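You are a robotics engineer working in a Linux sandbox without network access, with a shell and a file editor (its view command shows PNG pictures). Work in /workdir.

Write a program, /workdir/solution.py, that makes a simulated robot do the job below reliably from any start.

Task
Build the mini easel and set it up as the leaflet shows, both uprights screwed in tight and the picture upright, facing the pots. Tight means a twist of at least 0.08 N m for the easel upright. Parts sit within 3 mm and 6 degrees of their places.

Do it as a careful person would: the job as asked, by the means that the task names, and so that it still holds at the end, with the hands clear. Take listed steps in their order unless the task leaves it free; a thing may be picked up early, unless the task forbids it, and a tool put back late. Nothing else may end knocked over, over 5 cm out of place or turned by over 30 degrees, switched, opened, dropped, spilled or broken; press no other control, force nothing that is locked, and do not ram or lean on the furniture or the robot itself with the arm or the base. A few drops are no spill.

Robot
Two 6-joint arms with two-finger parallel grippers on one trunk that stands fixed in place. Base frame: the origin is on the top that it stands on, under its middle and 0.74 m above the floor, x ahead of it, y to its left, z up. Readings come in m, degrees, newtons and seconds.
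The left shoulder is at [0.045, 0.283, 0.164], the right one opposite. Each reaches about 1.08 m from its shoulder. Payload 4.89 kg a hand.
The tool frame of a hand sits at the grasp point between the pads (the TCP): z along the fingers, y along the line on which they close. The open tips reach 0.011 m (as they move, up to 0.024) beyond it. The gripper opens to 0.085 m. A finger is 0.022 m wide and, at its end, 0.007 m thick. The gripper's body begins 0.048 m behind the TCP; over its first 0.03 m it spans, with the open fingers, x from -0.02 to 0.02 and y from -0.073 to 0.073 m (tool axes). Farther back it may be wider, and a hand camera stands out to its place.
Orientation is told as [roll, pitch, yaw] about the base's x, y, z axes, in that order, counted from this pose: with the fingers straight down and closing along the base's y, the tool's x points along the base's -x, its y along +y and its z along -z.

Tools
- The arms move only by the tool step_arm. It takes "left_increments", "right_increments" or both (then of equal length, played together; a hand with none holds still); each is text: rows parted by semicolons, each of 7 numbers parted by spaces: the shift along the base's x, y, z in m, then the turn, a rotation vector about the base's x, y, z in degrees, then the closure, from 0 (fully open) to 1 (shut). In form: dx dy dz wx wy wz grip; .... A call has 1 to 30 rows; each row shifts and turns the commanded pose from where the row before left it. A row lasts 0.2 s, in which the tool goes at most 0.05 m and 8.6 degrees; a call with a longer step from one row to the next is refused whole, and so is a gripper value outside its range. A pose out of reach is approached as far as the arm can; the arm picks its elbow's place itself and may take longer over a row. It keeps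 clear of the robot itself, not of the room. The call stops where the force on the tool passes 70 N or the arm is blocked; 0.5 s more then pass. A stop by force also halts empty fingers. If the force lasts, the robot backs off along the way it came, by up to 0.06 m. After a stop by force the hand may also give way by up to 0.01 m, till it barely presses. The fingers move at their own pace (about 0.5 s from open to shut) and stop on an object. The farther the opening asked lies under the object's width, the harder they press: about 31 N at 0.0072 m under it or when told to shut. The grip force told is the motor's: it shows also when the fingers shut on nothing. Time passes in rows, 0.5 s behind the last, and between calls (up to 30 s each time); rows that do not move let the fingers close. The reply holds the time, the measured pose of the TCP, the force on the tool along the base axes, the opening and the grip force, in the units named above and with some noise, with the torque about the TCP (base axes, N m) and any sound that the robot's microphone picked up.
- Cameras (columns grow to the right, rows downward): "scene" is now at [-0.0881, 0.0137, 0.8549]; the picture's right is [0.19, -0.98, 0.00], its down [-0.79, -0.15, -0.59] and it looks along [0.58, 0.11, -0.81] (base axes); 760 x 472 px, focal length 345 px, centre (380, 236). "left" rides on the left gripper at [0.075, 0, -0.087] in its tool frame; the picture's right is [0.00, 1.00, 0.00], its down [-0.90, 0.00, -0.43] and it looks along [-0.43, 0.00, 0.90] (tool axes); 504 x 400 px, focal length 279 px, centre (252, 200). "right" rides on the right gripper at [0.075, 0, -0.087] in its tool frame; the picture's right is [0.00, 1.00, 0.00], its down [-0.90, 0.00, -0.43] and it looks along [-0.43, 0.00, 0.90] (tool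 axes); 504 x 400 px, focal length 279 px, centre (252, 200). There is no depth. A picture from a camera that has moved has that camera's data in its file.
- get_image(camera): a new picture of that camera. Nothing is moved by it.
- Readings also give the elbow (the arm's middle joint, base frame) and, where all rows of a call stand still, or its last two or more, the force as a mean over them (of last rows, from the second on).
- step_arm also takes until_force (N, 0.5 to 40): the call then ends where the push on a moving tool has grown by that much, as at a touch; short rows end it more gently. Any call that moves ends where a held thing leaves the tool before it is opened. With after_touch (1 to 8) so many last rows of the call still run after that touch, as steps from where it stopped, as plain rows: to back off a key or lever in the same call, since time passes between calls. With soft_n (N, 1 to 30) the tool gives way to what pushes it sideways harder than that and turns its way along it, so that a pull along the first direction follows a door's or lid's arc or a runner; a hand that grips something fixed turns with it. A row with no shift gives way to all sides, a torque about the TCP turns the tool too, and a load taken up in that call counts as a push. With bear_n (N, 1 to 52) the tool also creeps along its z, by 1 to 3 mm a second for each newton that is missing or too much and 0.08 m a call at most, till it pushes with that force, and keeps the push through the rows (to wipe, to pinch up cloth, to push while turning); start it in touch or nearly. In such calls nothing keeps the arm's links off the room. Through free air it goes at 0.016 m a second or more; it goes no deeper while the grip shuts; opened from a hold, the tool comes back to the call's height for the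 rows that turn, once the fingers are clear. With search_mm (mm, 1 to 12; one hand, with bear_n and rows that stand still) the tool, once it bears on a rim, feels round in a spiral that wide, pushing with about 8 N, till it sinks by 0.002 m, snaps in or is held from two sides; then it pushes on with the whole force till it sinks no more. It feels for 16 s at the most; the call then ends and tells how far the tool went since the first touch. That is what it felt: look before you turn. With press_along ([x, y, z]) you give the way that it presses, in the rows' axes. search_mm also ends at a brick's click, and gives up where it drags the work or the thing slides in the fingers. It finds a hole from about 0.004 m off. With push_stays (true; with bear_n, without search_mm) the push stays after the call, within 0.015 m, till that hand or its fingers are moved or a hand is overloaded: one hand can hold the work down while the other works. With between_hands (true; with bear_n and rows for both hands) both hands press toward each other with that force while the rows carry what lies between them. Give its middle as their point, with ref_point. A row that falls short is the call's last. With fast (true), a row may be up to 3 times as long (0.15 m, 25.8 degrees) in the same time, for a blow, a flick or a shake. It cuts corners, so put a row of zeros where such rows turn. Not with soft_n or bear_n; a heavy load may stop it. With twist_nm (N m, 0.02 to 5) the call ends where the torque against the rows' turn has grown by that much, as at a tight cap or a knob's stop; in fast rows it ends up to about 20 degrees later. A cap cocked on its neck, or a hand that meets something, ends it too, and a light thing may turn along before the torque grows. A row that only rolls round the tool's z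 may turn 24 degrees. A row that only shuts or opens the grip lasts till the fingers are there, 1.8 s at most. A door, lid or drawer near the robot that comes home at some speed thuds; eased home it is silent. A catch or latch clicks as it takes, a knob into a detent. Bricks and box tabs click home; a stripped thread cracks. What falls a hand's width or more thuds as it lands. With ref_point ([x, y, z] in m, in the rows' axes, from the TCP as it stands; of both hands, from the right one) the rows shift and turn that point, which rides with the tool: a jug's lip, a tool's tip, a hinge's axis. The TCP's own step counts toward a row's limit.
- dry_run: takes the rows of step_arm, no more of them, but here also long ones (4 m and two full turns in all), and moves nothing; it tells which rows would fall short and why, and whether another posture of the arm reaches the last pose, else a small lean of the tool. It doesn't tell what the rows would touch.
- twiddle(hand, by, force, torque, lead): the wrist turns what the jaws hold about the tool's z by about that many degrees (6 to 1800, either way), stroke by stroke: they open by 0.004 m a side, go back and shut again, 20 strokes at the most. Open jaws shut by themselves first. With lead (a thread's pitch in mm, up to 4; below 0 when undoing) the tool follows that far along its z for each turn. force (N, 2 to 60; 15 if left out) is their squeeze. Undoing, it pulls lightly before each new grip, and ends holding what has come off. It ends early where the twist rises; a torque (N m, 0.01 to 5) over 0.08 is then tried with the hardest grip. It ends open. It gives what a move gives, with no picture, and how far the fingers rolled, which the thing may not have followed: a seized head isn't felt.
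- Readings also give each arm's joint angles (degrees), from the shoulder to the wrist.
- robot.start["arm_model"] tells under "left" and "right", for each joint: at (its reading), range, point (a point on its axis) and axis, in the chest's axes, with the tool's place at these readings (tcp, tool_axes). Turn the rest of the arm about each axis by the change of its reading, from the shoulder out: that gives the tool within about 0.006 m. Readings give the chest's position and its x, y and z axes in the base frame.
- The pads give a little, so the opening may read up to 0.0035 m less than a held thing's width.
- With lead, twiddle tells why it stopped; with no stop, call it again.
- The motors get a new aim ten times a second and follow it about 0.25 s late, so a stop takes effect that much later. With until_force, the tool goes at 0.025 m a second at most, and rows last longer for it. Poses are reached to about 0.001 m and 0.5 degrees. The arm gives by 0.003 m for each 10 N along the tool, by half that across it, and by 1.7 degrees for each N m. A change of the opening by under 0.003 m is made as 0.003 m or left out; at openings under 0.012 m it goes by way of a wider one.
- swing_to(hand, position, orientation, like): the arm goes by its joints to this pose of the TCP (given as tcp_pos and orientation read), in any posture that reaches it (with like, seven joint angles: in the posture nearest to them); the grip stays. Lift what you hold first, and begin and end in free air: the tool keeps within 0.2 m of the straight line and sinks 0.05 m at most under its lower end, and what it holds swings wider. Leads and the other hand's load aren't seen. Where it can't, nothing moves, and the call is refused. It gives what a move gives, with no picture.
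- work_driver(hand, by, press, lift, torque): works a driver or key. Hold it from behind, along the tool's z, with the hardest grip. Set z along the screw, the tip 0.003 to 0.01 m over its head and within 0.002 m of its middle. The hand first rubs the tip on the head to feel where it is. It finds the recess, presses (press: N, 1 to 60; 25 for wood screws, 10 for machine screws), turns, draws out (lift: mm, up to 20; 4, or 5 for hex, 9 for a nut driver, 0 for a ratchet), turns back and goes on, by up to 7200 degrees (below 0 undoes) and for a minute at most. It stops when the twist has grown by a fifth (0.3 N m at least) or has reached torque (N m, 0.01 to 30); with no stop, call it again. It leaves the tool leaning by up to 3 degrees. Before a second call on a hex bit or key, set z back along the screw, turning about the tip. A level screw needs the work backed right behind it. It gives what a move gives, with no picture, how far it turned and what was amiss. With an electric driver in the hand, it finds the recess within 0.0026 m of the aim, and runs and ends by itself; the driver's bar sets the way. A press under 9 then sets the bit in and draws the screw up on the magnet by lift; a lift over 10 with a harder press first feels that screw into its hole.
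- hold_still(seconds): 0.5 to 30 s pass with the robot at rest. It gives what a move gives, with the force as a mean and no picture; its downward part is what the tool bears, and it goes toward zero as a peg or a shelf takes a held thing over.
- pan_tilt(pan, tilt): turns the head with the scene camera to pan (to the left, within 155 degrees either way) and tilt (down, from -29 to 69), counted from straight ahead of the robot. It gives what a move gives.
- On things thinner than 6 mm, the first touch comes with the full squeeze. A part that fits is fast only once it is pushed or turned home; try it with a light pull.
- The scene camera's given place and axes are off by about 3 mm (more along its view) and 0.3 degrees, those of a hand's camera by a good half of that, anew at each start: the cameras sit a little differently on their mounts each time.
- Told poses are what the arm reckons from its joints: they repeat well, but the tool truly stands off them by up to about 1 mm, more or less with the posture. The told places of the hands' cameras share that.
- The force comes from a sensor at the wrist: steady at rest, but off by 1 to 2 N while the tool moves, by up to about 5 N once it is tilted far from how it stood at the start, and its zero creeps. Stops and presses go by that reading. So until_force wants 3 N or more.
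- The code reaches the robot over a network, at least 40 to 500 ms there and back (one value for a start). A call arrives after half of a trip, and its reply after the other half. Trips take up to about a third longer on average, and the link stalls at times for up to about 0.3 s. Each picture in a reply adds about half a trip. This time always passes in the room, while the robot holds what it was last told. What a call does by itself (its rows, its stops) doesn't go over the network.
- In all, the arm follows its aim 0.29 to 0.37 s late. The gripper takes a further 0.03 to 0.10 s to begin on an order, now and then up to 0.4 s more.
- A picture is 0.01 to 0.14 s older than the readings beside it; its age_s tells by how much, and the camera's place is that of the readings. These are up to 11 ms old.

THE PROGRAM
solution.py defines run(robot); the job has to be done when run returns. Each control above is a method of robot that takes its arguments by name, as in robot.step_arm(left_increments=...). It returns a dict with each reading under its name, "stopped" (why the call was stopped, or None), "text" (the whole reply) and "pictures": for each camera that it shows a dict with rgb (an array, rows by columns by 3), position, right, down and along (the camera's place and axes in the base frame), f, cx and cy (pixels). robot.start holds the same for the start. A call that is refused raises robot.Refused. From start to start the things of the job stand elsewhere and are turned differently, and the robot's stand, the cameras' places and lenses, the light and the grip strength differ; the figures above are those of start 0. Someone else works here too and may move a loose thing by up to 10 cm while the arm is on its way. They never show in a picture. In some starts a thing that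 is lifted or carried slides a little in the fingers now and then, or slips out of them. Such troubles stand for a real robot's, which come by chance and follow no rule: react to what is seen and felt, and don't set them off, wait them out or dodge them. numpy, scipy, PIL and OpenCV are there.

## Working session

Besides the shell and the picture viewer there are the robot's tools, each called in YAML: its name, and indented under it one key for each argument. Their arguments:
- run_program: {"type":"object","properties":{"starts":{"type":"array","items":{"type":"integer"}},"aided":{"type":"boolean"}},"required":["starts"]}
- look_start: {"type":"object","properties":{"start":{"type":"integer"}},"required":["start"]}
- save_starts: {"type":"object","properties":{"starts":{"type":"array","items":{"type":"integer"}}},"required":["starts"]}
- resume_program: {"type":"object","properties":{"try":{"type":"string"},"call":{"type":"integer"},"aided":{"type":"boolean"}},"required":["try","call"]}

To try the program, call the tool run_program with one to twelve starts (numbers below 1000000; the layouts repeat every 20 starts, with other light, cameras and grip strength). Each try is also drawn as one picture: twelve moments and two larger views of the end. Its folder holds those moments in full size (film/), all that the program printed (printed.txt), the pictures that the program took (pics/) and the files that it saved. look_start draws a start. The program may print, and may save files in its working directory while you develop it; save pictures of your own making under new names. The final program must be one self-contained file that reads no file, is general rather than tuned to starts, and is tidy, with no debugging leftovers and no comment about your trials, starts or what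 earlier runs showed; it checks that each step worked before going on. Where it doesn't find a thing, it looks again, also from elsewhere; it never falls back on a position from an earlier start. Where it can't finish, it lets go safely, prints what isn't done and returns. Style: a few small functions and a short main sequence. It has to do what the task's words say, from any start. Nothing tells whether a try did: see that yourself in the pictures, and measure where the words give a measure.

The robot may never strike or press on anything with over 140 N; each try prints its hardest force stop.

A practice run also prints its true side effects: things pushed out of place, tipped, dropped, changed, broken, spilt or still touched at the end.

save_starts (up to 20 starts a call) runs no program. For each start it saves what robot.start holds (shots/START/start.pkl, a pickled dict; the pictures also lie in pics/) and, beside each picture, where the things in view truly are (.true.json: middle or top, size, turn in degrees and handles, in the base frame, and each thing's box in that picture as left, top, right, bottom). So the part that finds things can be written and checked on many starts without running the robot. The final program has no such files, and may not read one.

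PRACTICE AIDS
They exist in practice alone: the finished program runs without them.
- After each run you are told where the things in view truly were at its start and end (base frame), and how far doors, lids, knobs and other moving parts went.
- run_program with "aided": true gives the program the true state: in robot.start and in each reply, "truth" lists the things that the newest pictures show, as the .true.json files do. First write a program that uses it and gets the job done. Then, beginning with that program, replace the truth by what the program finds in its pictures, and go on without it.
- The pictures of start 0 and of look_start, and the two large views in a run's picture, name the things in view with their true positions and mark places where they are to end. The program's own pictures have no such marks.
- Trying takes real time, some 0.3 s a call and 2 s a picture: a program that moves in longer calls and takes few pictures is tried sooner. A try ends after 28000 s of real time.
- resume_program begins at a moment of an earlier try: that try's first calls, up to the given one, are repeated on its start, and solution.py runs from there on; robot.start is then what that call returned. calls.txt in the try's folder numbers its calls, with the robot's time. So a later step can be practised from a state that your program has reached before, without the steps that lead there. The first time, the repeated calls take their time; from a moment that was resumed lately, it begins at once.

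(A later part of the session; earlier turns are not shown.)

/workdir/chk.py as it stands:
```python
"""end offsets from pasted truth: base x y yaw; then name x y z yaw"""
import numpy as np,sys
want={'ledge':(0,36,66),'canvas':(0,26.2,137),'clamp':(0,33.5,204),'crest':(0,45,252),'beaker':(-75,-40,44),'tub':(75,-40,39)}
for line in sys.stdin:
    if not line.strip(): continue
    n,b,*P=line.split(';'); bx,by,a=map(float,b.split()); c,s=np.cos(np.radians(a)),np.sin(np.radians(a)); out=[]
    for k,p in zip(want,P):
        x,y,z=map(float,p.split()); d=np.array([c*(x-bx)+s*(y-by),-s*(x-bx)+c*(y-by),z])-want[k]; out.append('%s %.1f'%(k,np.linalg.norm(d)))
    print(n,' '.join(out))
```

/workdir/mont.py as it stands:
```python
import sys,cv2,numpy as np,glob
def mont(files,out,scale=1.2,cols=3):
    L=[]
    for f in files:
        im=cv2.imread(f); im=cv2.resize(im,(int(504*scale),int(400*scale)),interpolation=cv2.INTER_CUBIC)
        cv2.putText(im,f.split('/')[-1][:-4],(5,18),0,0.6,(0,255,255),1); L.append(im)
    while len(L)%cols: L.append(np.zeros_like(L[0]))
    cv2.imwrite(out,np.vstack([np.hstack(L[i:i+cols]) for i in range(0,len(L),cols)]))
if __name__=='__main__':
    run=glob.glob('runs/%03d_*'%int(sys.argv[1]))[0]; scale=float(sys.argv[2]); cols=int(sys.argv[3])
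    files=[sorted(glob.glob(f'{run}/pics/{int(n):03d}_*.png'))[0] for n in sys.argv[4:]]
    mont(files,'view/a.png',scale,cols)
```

View /workdir/view/a.png

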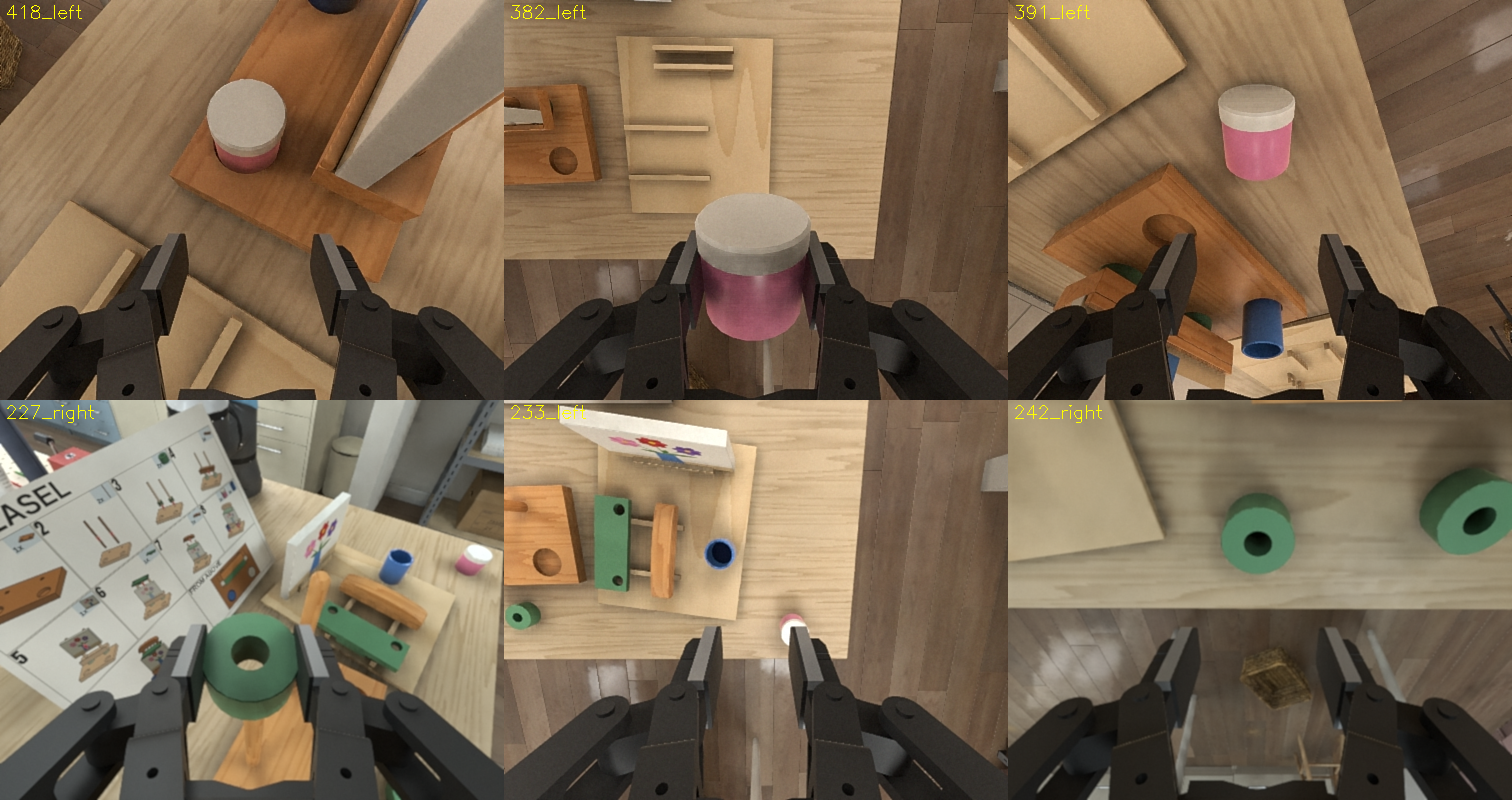

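run_program:
  starts: [354,355,356,357,358,359,360,363]

```text
start 354: the program ran to its end; ended at 1292 s after 391 calls; force stops 0; side effects: none; picture: runs/036_start354/film.png
truly, at the start (base frame, m): easel base middle [0.453, -0.05, 0.013], turned -87.0 degrees; spacer collar middle [0.53, -0.511, 0.012], turned -86.0 degrees; spacer collar middle [0.64, -0.141, 0.012], turned 104.0 degrees; canvas ledge middle [0.515, -0.327, 0.035], turned 180.0 degrees; posy study canvas middle [0.389, 0.213, 0.074], turned 95.0 degrees; canvas clamp middle [0.599, -0.001, 0.006], turned 71.0 degrees; arched crest rail middle [0.531, 0.223, 0.037], turned -175.0 degrees; rinsing beaker middle [0.469, 0.301, 0.037], turned 95.0 degrees; paint tub middle [0.654, 0.404, 0.023], turned 4.0 degrees; easel upright middle [0.515, -0.442, 0.025], turned 90.0 degrees; easel upright middle [0.515, -0.394, 0.025], turned 90.0 degrees; upright rest board middle [0.515, -0.34, 0.013], turned 90.0 degrees; canvas rest board middle [0.496, 0.223, 0.013], turned 95.0 degrees
truly, at the end (base frame, m): easel base middle [0.457, -0.049, 0.013], turned -87.0 degrees; spacer collar middle [0.5, 0.008, 0.038], turned -168.0 degrees; canvas ledge middle [0.493, -0.048, 0.066], turned -87.0 degrees; posy study canvas middle [0.483, -0.049, 0.137], turned -88.0 degrees; canvas clamp middle [0.491, -0.047, 0.204], turned -87.0 degrees; arched crest rail middle [0.502, -0.047, 0.252], turned 92.0 degrees; rinsing beaker middle [0.414, 0.024, 0.044], turned 49.0 degrees; paint tub middle [0.421, -0.124, 0.039], turned -131.0 degrees; easel upright middle [0.5, 0.008, 0.134], turned 130.0 degrees; easel upright middle [0.505, -0.102, 0.134], turned 112.0 degrees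; canvas rest board middle [0.496, 0.223, 0.013], turned 95.0 degrees; upright rest board middle [0.515, -0.34, 0.013], turned 90.0 degrees
install: the tub slipped out of the fingers
The easel is built.

start 355: the program ran to its end; ended at 1429 s after 410 calls; force stops 0; side effects: none; picture: runs/036_start355/film.png
truly, at the start (base frame, m): easel base middle [0.454, 0.06, 0.013], turned -86.0 degrees; spacer collar middle [0.592, 0.035, 0.012], turned 118.0 degrees; spacer collar middle [0.378, -0.146, 0.021], turned -172.0 degrees; canvas ledge middle [0.456, -0.227, 0.035], turned 174.0 degrees; posy study canvas middle [0.353, 0.335, 0.074], turned 91.0 degrees; canvas clamp middle [0.497, 0.251, 0.023], turned 1.0 degrees; arched crest rail middle [0.496, 0.334, 0.037], turned -179.0 degrees; easel upright middle [0.445, -0.341, 0.025], turned 84.0 degrees; easel upright middle [0.449, -0.293, 0.025], turned 84.0 degrees; mini easel leaflet middle [0.17, 0.077, 0.133], turned 92.0 degrees; canvas rest board middle [0.461, 0.337, 0.013], turned 91.0 degrees; upright rest board middle [0.454, -0.24, 0.013], turned 84.0 degrees
truly, at the end (base frame, m): easel base middle [0.455, 0.061, 0.013], turned -87.0 degrees; spacer collar middle [0.498, 0.118, 0.038], turned 85.0 degrees; spacer collar middle [0.503, 0.008, 0.038], turned 56.0 degrees; canvas ledge middle [0.491, 0.063, 0.066], turned -87.0 degrees; posy study canvas middle [0.482, 0.062, 0.137], turned -87.0 degrees; canvas clamp middle [0.489, 0.062, 0.204], turned -88.0 degrees; arched crest rail middle [0.5, 0.062, 0.252], turned 93.0 degrees; rinsing beaker middle [0.412, 0.133, 0.044], turned -25.0 degrees; paint tub middle [0.418, -0.016, 0.039], turned -161.0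 degrees; easel upright middle [0.498, 0.118, 0.134], turned 127.0 degrees; easel upright middle [0.503, 0.008, 0.134], turned 120.0 degrees; upright rest board middle [0.454, -0.239, 0.013], turned 84.0 degrees; canvas rest board middle [0.418, 0.36, 0.013], turned 72.0 degrees; mini easel leaflet middle [0.167, 0.075, 0.133], turned 90.0 degrees
install: the fingers missed the clamp
install: no grasp of the clamp has room
install: no grasp of the clamp has room
The easel is built.

start 356: the program ran to its end; ended at 1158 s after 369 calls; force stops 0; side effects: none; picture: runs/036_start356/film.png
truly, at the start (base frame, m): easel base middle [0.492, 0.041, 0.013], turned 89.0 degrees; spacer collar middle [0.633, -0.035, 0.012], turned -95.0 degrees; spacer collar middle [0.397, -0.127, 0.021], turned -133.0 degrees; canvas ledge middle [0.488, -0.227, 0.035], turned -177.0 degrees; posy study canvas middle [0.377, 0.327, 0.074], turned 95.0 degrees; canvas clamp middle [0.653, 0.178, 0.01], turned 98.0 degrees; arched crest rail middle [0.519, 0.336, 0.037], turned -175.0 degrees; rinsing beaker middle [0.513, 0.429, 0.037], turned -152.0 degrees; paint tub middle [0.591, 0.514, 0.022], turned -178.0 degrees; easel upright middle [0.495, -0.341, 0.025], turned 93.0 degrees; easel upright middle [0.492, -0.293, 0.025], turned 93.0 degrees; canvas rest board middle [0.484, 0.336, 0.013], turned 95.0 degrees; upright rest board middle [0.489, -0.24, 0.013], turned 93.0 degrees
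truly, at the end (base frame, m): easel base middle [0.488, 0.042, 0.013], turned 88.0 degrees; spacer collar middle [0.441, -0.011, 0.038], turned -55.0 degrees; spacer collar middle [0.445, 0.099, 0.038], turned 172.0 degrees; canvas ledge middle [0.452, 0.044, 0.066], turned 88.0 degrees; posy study canvas middle [0.462, 0.043, 0.137], turned 88.0 degrees; canvas clamp middle [0.455, 0.044, 0.204], turned 88.0 degrees; arched crest rail middle [0.443, 0.043, 0.252], turned 88.0 degrees; rinsing beaker middle [0.525, -0.034, 0.044], turned 42.0 degrees; paint tub middle [0.531, 0.115, 0.039], turned 31.0 degrees; easel upright middle [0.44, -0.011, 0.134], turned 115.0 degrees; easel upright middle [0.445, 0.099, 0.134], turned 120.0 degrees; canvas rest board middle [0.484, 0.336, 0.013], turned 95.0 degrees; upright rest board middle [0.489, -0.24, 0.013], turned 93.0 degrees
The easel is built.

start 357: the program ran to its end; ended at 1157 s after 373 calls; force stops 0; side effects: none; picture: runs/036_start357/film.png
truly, at the start (base frame, m): easel base middle [0.488, 0.014, 0.013], turned 89.0 degrees; spacer collar middle [0.634, -0.098, 0.012], turned -63.0 degrees; spacer collar middle [0.502, -0.471, 0.012], turned 105.0 degrees; canvas ledge middle [0.515, -0.277, 0.035], turned 180.0 degrees; posy study canvas middle [0.389, 0.294, 0.074], turned 84.0 degrees; canvas clamp middle [0.644, 0.16, 0.011], turned -110.0 degrees; arched crest rail middle [0.531, 0.277, 0.037], turned 174.0 degrees; rinsing beaker middle [0.51, 0.358, 0.037], turned 8.0 degrees; paint tub middle [0.589, 0.417, 0.027], turned -159.0 degrees; easel upright middle [0.515, -0.392, 0.025], turned 90.0 degrees; easel upright middle [0.515, -0.344, 0.025], turned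 90.0 degrees; upright rest board middle [0.515, -0.29, 0.013], turned 90.0 degrees; canvas rest board middle [0.497, 0.283, 0.013], turned 84.0 degrees
truly, at the end (base frame, m): easel base middle [0.482, 0.014, 0.013], turned 89.0 degrees; spacer collar middle [0.439, 0.07, 0.038], turned -21.0 degrees; spacer collar middle [0.436, -0.04, 0.038], turned 97.0 degrees; canvas ledge middle [0.446, 0.014, 0.066], turned 88.0 degrees; posy study canvas middle [0.456, 0.015, 0.137], turned 89.0 degrees; canvas clamp middle [0.449, 0.015, 0.204], turned 89.0 degrees; arched crest rail middle [0.438, 0.014, 0.252], turned 89.0 degrees; rinsing beaker middle [0.521, -0.061, 0.044], turned -147.0 degrees; paint tub middle [0.524, 0.088, 0.039], turned 57.0 degrees; easel upright middle [0.436, -0.04, 0.134], turned 128.0 degrees; easel upright middle [0.439, 0.07, 0.134], turned 127.0 degrees; upright rest board middle [0.515, -0.29, 0.013], turned 90.0 degrees; canvas rest board middle [0.497, 0.283, 0.013], turned 84.0 degrees
install: no grasp of the clamp has room
The easel is built.

start 358: the program ran to its end; ended at 1146 s after 374 calls; force stops 0; side effects: none; picture: runs/036_start358/film.png
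truly, at the start (base frame, m): easel base middle [0.475, -0.111, 0.013], turned 33.0 degrees; spacer collar middle [0.676, -0.157, 0.012], turned -144.0 degrees; spacer collar middle [0.364, -0.288, 0.021], turned 43.0 degrees; canvas ledge middle [0.493, -0.376, 0.035], turned -179.0 degrees; posy study canvas middle [0.42, 0.193, 0.074], turned 91.0 degrees; canvas clamp middle [0.644, 0.08, 0.016], turned -163.0 degrees; arched crest rail middle [0.563, 0.192, 0.037], turned -179.0 degrees; rinsing beaker middle [0.477, 0.262, 0.037], turned 74.0 degrees; paint tub middle [0.456, 0.409, 0.023], turned 20.0 degrees; easel upright middle [0.495, -0.491, 0.025], turned 91.0 degrees; easel upright middle [0.495, -0.443, 0.025], turned 91.0 degrees; upright rest board middle [0.493, -0.389, 0.013], turned 91.0 degrees; canvas rest board middle [0.528, 0.194, 0.013], turned 91.0 degrees; mini easel leaflet middle [0.215, -0.094, 0.133], turned 92.0 degrees
truly, at the end (base frame, m): easel base middle [0.47, -0.107, 0.013], turned 30.0 degrees; spacer collar middle [0.495, -0.04, 0.038], turned -16.0 degrees; canvas ledge middle [0.452, -0.075, 0.066], turned 31.0 degrees; posy study canvas middle [0.456, -0.084, 0.137], turned 31.0 degrees; canvas clamp middle [0.454, -0.078, 0.204], turned 30.0 degrees; arched crest rail middle [0.448, -0.068, 0.252], turned -149.0 degrees; rinsing beaker middle [0.426, -0.18, 0.044], turned -177.0 degrees; paint tub middle [0.556, -0.104, 0.039], turned 124.0 degrees; easel upright middle [0.4, -0.096, 0.134], turned 101.0 degrees; easel upright middle [0.495, -0.04, 0.134], turned 119.0 degrees; upright rest board middle [0.493, -0.389, 0.013], turned 91.0 degrees; canvas rest board middle [0.528, 0.194, 0.013], turned 91.0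 degrees
install: the collar 1 is not where it was
install: the left arm has no free way
The easel is built.

start 359: the program ran to its end; ended at 1098 s after 369 calls; force stops 0; side effects: none; picture: runs/036_start359/film.png
truly, at the start (base frame, m): easel base middle [0.503, 0.079, 0.013], turned 92.0 degrees; spacer collar middle [0.657, -0.059, 0.012], turned -138.0 degrees; spacer collar middle [0.377, -0.027, 0.012], turned 59.0 degrees; canvas ledge middle [0.53, -0.233, 0.035], turned 177.0 degrees; posy study canvas middle [0.391, 0.344, 0.074], turned 90.0 degrees; canvas clamp middle [0.534, 0.258, 0.023], turned 0.0 degrees; arched crest rail middle [0.534, 0.342, 0.037], turned -180.0 degrees; rinsing beaker middle [0.478, 0.425, 0.037], turned 90.0 degrees; paint tub middle [0.638, 0.137, 0.023], turned 38.0 degrees; easel upright middle [0.524, -0.347, 0.025], turned 87.0 degrees; easel upright middle [0.527, -0.299, 0.025], turned 87.0 degrees; canvas rest board middle [0.499, 0.345, 0.013], turned 90.0 degrees; upright rest board middle [0.529, -0.246, 0.013], turned 87.0 degrees; mini easel leaflet middle [0.213, 0.053, 0.133], turned 91.0 degrees
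truly, at the end (base frame, m): easel base middle [0.498, 0.083, 0.013], turned 90.0 degrees; spacer collar middle [0.453, 0.029, 0.038], turned -94.0 degrees; spacer collar middle [0.453, 0.139, 0.038], turned 156.0 degrees; canvas ledge middle [0.462, 0.084, 0.066], turned 90.0 degrees; posy study canvas middle [0.471, 0.084, 0.137], turned 90.0 degrees; canvas clamp middle [0.464, 0.083, 0.204], turned 90.0 degrees; arched crest rail middle [0.454, 0.083, 0.252], turned 90.0 degrees; rinsing beaker middle [0.538, 0.008, 0.044], turned -95.0 degrees; paint tub middle [0.538, 0.158, 0.039], turned -53.0 degrees; easel upright middle [0.453, 0.138, 0.134], turned 130.0 degrees; easel upright middle [0.453, 0.028, 0.134], turned 113.0 degrees; canvas rest board middle [0.499, 0.345, 0.013], turned 90.0 degrees; upright rest board middle [0.529, -0.246, 0.013], turned 87.0 degrees
install: the beaker is not where it was
The easel is built.

start 360: the program ran to its end; ended at 2078 s after 746 calls; force stops 0; side effects: none; picture: runs/036_start360/film.png
truly, at the start (base frame, m): easel base middle [0.508, 0.068, 0.013], turned -1.0 degrees; spacer collar middle [0.568, -0.069, 0.018], turned 71.0 degrees; spacer collar middle [0.506, -0.41, 0.012], turned 162.0 degrees; canvas ledge middle [0.506, -0.183, 0.035], turned 177.0 degrees; posy study canvas middle [0.432, 0.369, 0.074], turned 96.0 degrees; canvas clamp middle [0.606, 0.249, 0.015], turned -1.0 degrees; arched crest rail middle [0.574, 0.381, 0.037], turned -174.0 degrees; paint tub middle [0.319, 0.494, 0.023], turned -36.0 degrees; easel upright middle [0.5, -0.297, 0.025], turned 87.0 degrees; easel upright middle [0.503, -0.249, 0.025], turned 87.0 degrees; mini easel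 leaflet middle [0.202, 0.144, 0.133], turned 96.0 degrees; upright rest board middle [0.505, -0.196, 0.013], turned 87.0 degrees; canvas rest board middle [0.539, 0.381, 0.013], turned 96.0 degrees
truly, at the end (base frame, m): easel base middle [0.505, 0.071, 0.013], turned -1.0 degrees; spacer collar middle [0.561, 0.115, 0.038], turned -146.0 degrees; spacer collar middle [0.451, 0.117, 0.038], turned 8.0 degrees; canvas ledge middle [0.505, 0.107, 0.066], turned -1.0 degrees; posy study canvas middle [0.505, 0.097, 0.137], turned -1.0 degrees; canvas clamp middle [0.505, 0.104, 0.204], turned -1.0 degrees; arched crest rail middle [0.505, 0.115, 0.252], turned 179.0 degrees; rinsing beaker middle [0.429, 0.031, 0.044], turned 121.0 degrees; paint tub middle [0.579, 0.029, 0.039], turned -95.0 degrees; easel upright middle [0.451, 0.117, 0.134], turned 139.0 degrees; easel upright middle [0.561, 0.115, 0.134], turned 133.0 degrees; upright rest board middle [0.505, -0.196, 0.013], turned 87.0 degrees; mini easel leaflet middle [0.196, 0.144, 0.133], turned 96.0 degrees; canvas rest board middle [0.539, 0.381, 0.013], turned 96.0 degrees
install: the tub slipped out of the fingers
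install: the tub is not where it was
install: the tub is not where it was
install: the tub is not where it was
install: the tub is not where it was
install: the tub is not where it was
install: the tub is not where it was
install: the tub is not where it was
The easel is built.

start 363: the program ran to its end; ended at 1043 s after 354 calls; force stops 0; side effects: none; picture: runs/036_start363/film.png
truly, at the start (base frame, m): easel base middle [0.449, -0.059, 0.013], turned 99.0 degrees; spacer collar middle [0.599, -0.145, 0.012], turned -151.0 degrees; spacer collar middle [0.417, -0.23, 0.021], turned 166.0 degrees; canvas ledge middle [0.515, -0.327, 0.035], turned 180.0 degrees; posy study canvas middle [0.407, 0.24, 0.074], turned 90.0 degrees; canvas clamp middle [0.657, 0.048, 0.009], turned 81.0 degrees; arched crest rail middle [0.55, 0.237, 0.037], turned 180.0 degrees; rinsing beaker middle [0.466, 0.304, 0.037], turned 63.0 degrees; paint tub middle [0.569, 0.329, 0.032], turned 96.0 degrees; easel upright middle [0.515, -0.442, 0.025], turned 90.0 degrees; easel upright middle [0.515, -0.394, 0.025], turned 90.0 degrees; upright rest board middle [0.515, -0.34, 0.013], turned 90.0 degrees; canvas rest board middle [0.515, 0.24, 0.013], turned 90.0 degrees
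truly, at the end (base frame, m): easel base middle [0.444, -0.06, 0.013], turned 99.0 degrees; spacer collar middle [0.408, -0.121, 0.038], turned -69.0 degrees; spacer collar middle [0.391, -0.012, 0.038], turned -162.0 degrees; canvas ledge middle [0.409, -0.066, 0.066], turned 98.0 degrees; posy study canvas middle [0.418, -0.065, 0.137], turned 99.0 degrees; canvas clamp middle [0.411, -0.065, 0.204], turned 99.0 degrees; arched crest rail middle [0.399, -0.067, 0.252], turned 99.0 degrees; rinsing beaker middle [0.494, -0.129, 0.044], turned -78.0 degrees; paint tub middle [0.472, 0.019, 0.039], turned -29.0 degrees; easel upright middle [0.408, -0.121, 0.134], turned 102.0 degrees; easel upright middle [0.391, -0.012, 0.134], turned 126.0 degrees; upright rest board middle [0.515, -0.34, 0.013], turned 90.0 degrees; canvas rest board middle [0.515, 0.24, 0.013], turned 90.0 degrees
The easel is built.
```

```bash
cd /workdir; python3 chk.py <<'E'
354;457 -49 -87;493 -48 66;483 -49 137;491 -47 204;502 -47 252;414 24 44;421 -124 39
355;455 61 -87;491 63 66;482 62 137;489 62 204;500 62 252;412 133 44;418 -16 39
356;488 42 88;452 44 66;462 43 137;455 44 204;443 43 252;525 -34 44;531 115 39
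357;482 14 89;446 14 66;456 15 137;449 15 204;438 14 252;521 -61 44;524 88 39
358;470 -107 30;452 -75 66;456 -84 137;454 -78 204;448 -68 252;426 -180 44;556 -104 39
359;498 83 90;462 84 66;471 84 137;464 83 204;454 83 252;538 8 44;538 158 39
360;505 71 -1;505 107 66;505 97 137;505 104 204;505 115 252;429 31 44;579 29 39
363;444 -60 99;409 -66 66;418 -65 137;411 -65 204;399 -67 252;494 -129 44;472 19 39
E
python3 -c "print((43**2+23**2)**.5)"
for s in 355 360; do ls runs/036_start$s/pics | grep png | tail -75 | tr '\n' ' '; echo; done
python3 - <<'E'
import cv2,numpy as np,glob
L=[]
for s in [354,355,356,357,358,359,360,363]:
    f=sorted(glob.glob(f'runs/036_start{s}/film/11_*.png'))[0]
    im=cv2.imread(f);h,w=im.shape[:2]
    c=im[int(h*.28):int(h*.72),int(w*.25):int(w*.75)]
    c=cv2.resize(c,(480,262),interpolation=cv2.INTER_CUBIC);cv2.putText(c,str(s),(5,20),0,.7,(0,255,255),2);L.append(c)
L.append(np.zeros_like(L[0]))
cv2.imwrite('view/b.png',np.vstack([np.hstack(L[i:i+3]) for i in range(0,9,3)]))
E
```

```text
354 ledge 0.9 canvas 1.4 clamp 0.6 crest 0.4 beaker 0.9 tub 2.0
355 ledge 0.1 canvas 0.9 clamp 0.9 crest 1.4 beaker 1.2 tub 1.0
356 ledge 0.7 canvas 0.2 clamp 1.0 crest 0.6 beaker 0.5 tub 0.7
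357 ledge 0.6 canvas 0.6 clamp 0.6 crest 1.3 beaker 0.8 tub 0.8
358 ledge 0.8 canvas 1.0 clamp 0.8 crest 0.5 beaker 1.3 tub 1.1
359 ledge 1.0 canvas 1.3 clamp 0.5 crest 1.0 beaker 0.0 tub 0.0
360 ledge 0.6 canvas 0.5 clamp 0.8 crest 1.3 beaker 1.4 tub 0.8
363 ledge 0.7 canvas 0.9 clamp 0.3 crest 0.6 beaker 1.7 tub 1.4
48.76474136094644
221_right.png 223_right.png 225_right.png 227_right.png 230_right.png 236_right.png 238_right.png 248_right.png 250_right.png 253_left.png 255_left.png 257_left.png 259_left.png 266_left.png 268_left.png 278_left.png 280_left.png 282_left.png 284_left.png 286_left.png 288_left.png 290_left.png 292_left.png 295_left.png 301_left.png 302_right.png 303_scene.png 305_left.png 307_left.png 309_left.png 316_left.png 317_right.png 318_scene.png 320_left.png 322_left.png 324_left.png 331_left.png 332_right.png 333_scene.png 335_left.png 337_left.png 339_left.png 341_left.png 348_left.png 350_left.png 359_left.png 361_left.png 363_left.png 365_left.png 367_left.png 369_left.png 376_left.png 378_left.png 386_left.png 388_left.png 390_left.png 392_left.png 394_left.png 396_left.png 403_left.png 405_left.png 414_left.png 417_left.png 419_left.png 421_left.png 424_left.png 426_left.png 432_left.png 434_left.png 442_left.png 444_left.png 446_left.png 447_right.png 448_scene.png 456_scene.png 
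631_scene.png 634_left.png 635_scene.png 638_left.png 639_scene.png 642_right.png 643_scene.png 645_right.png 647_right.png 649_right.png 651_left.png 652_right.png 653_scene.png 655_right.png 657_right.png 659_right.png 661_left.png 662_right.png 663_scene.png 665_left.png 666_scene.png 669_right.png 670_scene.png 673_left.png 674_scene.png 677_right.png 678_scene.png 681_left.png 682_scene.png 685_left.png 686_scene.png 689_right.png 690_scene.png 693_left.png 696_left.png 698_left.png 700_left.png 702_left.png 704_left.png 705_right.png 706_scene.png 708_left.png 709_scene.png 712_right.png 713_scene.png 716_left.png 717_scene.png 720_right.png 721_scene.png 724_left.png 725_scene.png 728_left.png 729_scene.png 732_right.png 733_scene.png 735_right.png 737_right.png 739_right.png 741_left.png 742_right.png 743_scene.png 745_right.png 747_right.png 749_right.png 751_right.png 757_right.png 759_left.png 767_left.png 769_left.png 776_left.png 779_left.png 781_left.png 782_right.png 783_scene.png 792_scene.png 
```

View /workdir/view/b.png

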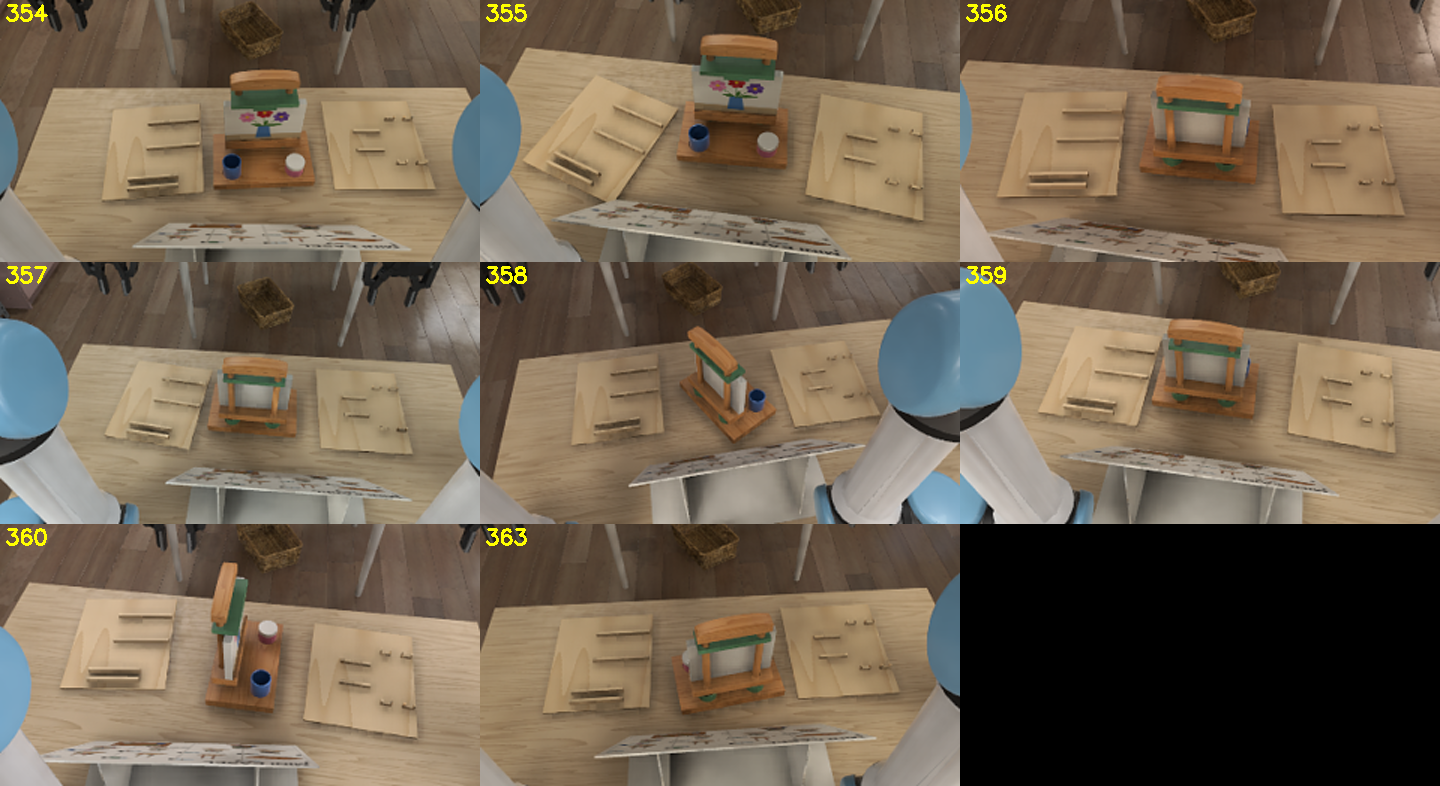

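```bash
cd /workdir; python3 - <<'E'
from mont import mont
import glob
a='runs/036_start355/pics/'
mont([a+x+'.png' for x in ['280_left','286_left','292_left','295_left','301_left','309_left','316_left','331_left','339_left']],'view/a.png',1.0,3)
b='runs/036_start360/pics/'
fs=sorted(glob.glob(b+'*.png'));print(' '.join(f.split('/')[-1][:-4] for f in fs[-190:-75]))
mont([b+x+'.png' for x in ['645_right','649_right','696_left','702_left','735_right','739_right','745_right','751_right','757_right']],'view/b.png',1.0,3)
E
```

```text
382_left 390_left 392_left 398_left 400_left 406_left 408_left 414_left 416_left 423_left 425_left 431_left 433_left 441_left 442_right 443_scene 445_right 447_right 449_right 451_left 452_right 453_scene 455_left 456_scene 459_right 460_scene 463_left 464_scene 467_right 468_scene 471_left 472_scene 475_right 477_right 479_right 481_left 482_right 483_scene 485_left 486_scene 489_right 490_scene 493_left 494_scene 497_right 498_scene 501_left 502_scene 505_left 506_scene 509_right 510_scene 513_left 516_left 518_left 520_left 522_left 524_left 525_right 526_scene 528_left 529_scene 532_right 533_scene 536_left 537_scene 540_right 541_scene 544_left 545_scene 548_left 549_scene 552_right 553_scene 555_right 557_right 559_right 561_left 562_right 563_scene 565_right 567_right 569_right 571_left 572_right 573_scene 575_left 576_scene 579_right 580_scene 583_left 584_scene 587_right 588_scene 591_left 592_scene 595_left 596_scene 599_right 600_scene 603_left 606_left 608_left 610_left 612_left 614_left 615_right 616_scene 618_left 619_scene 622_right 623_scene 626_left 627_scene 630_right
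```

View /workdir/view/a.png

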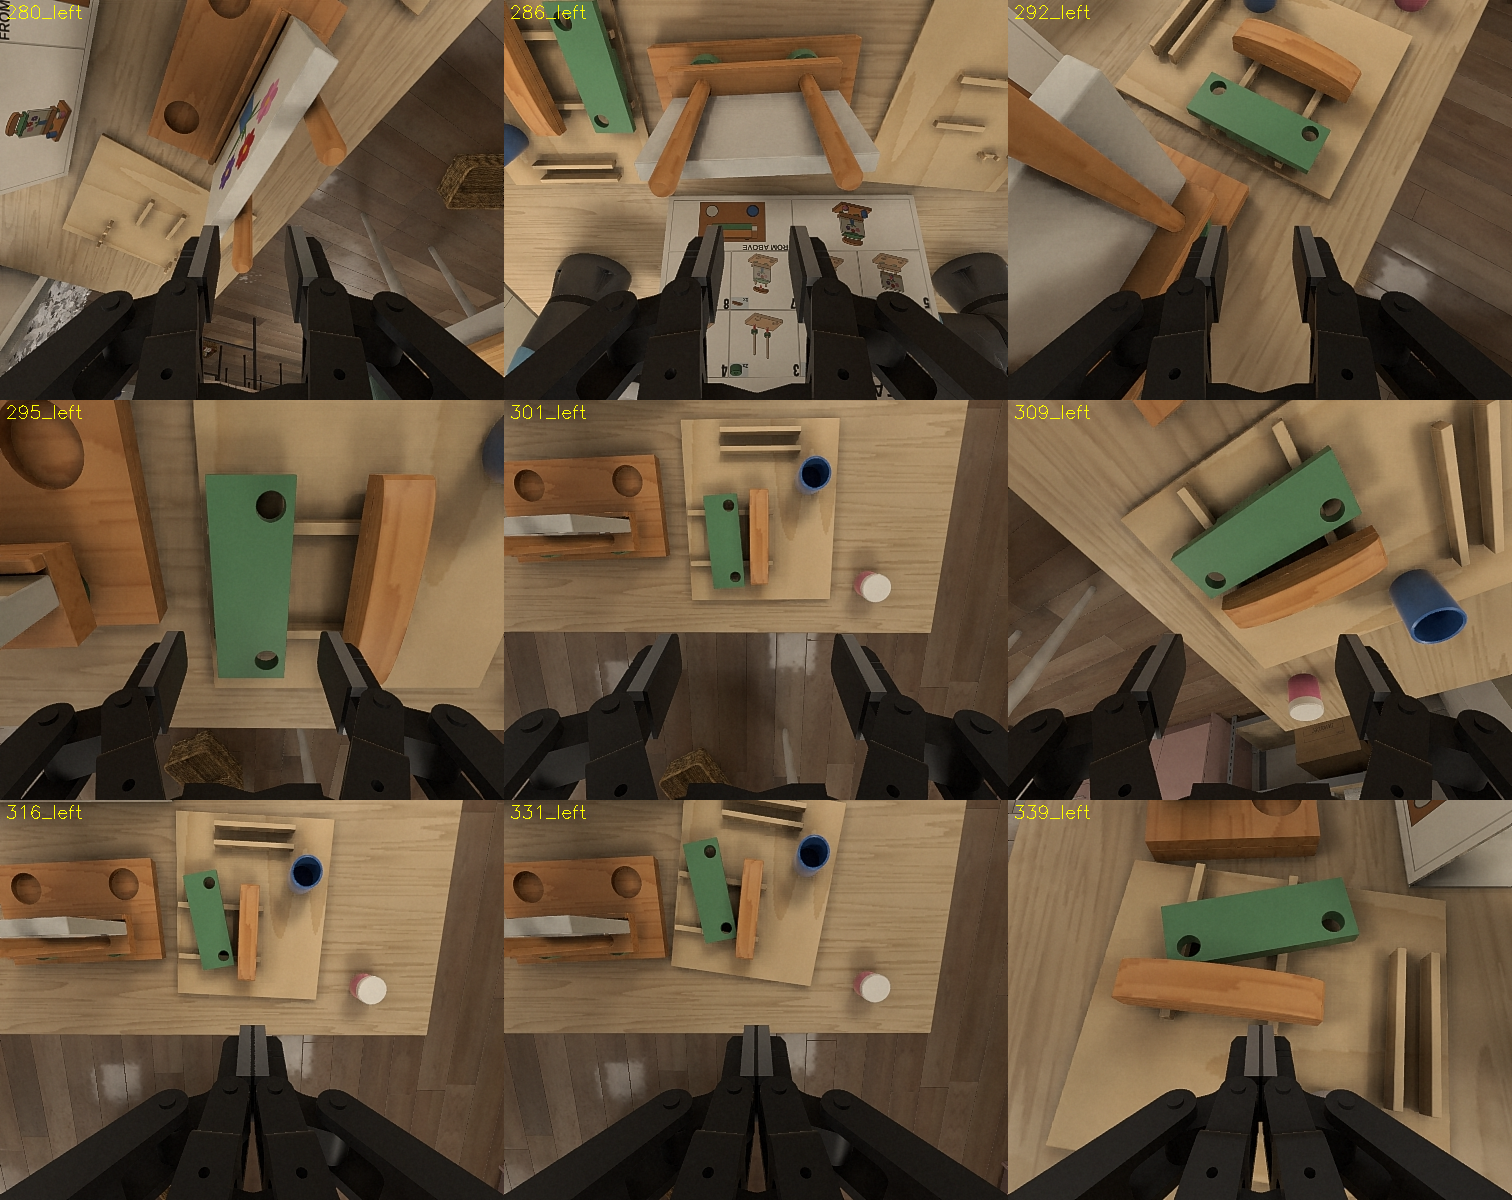

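View /workdir/view/b.png

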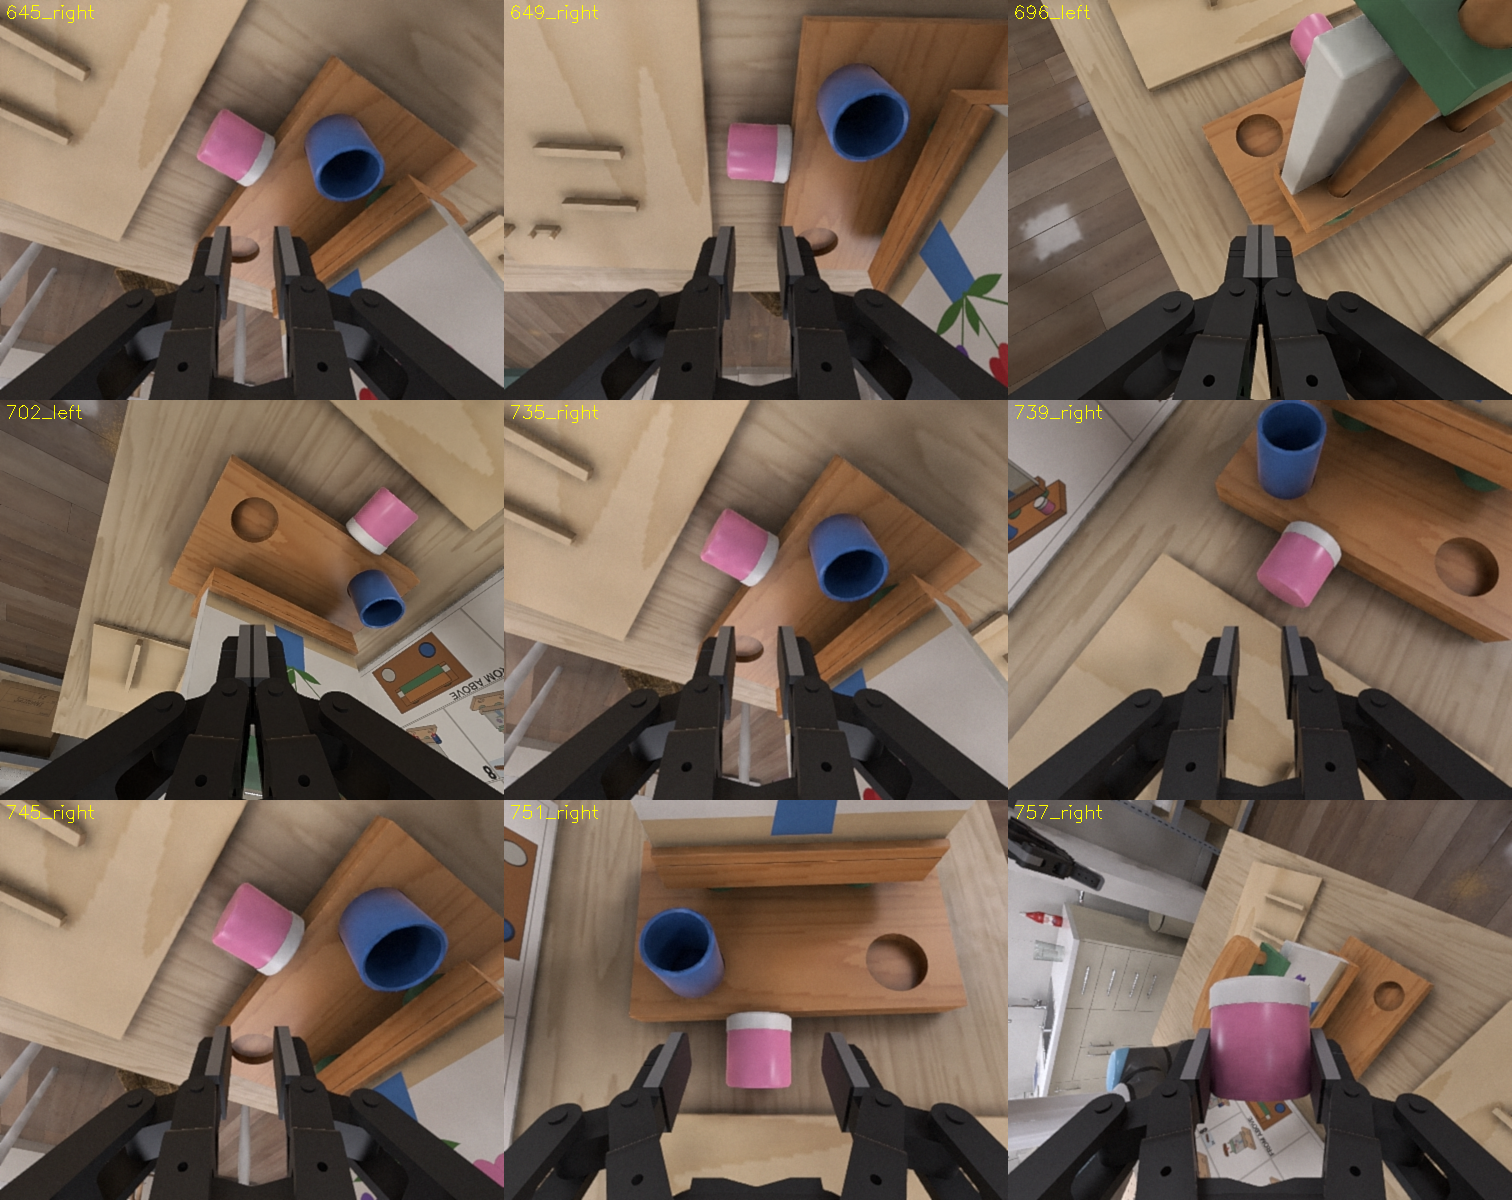

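```bash
cd /workdir; cmp solution.py runs/036_start363/solution.py && cmp solution.py runs/035_start361/solution.py && python3 -m py_compile solution.py && echo "tested file in place"; cat runs/035_*/printed.txt runs/036_*/printed.txt | sort | uniq -c; grep -l "slipped" runs/035_*/printed.txt runs/036_*/printed.txt | wc -l
```

```text
tested file in place
     20 The easel is built.
      3 install: no grasp of the clamp has room
      1 install: the beaker is not where it was
      1 install: the beaker slipped out of the fingers
      1 install: the clamp slipped out of the fingers
      1 install: the collar 1 does not go home
      1 install: the collar 1 is not where it was
      1 install: the collar 2 slipped out of the fingers
      1 install: the fingers missed the clamp
      2 install: the ledge slipped out of the fingers
      1 install: the left arm has no free way
      1 install: the tub cannot be built in as it is held
      8 install: the tub is not where it was
      3 install: the tub slipped out of the fingers
6
```

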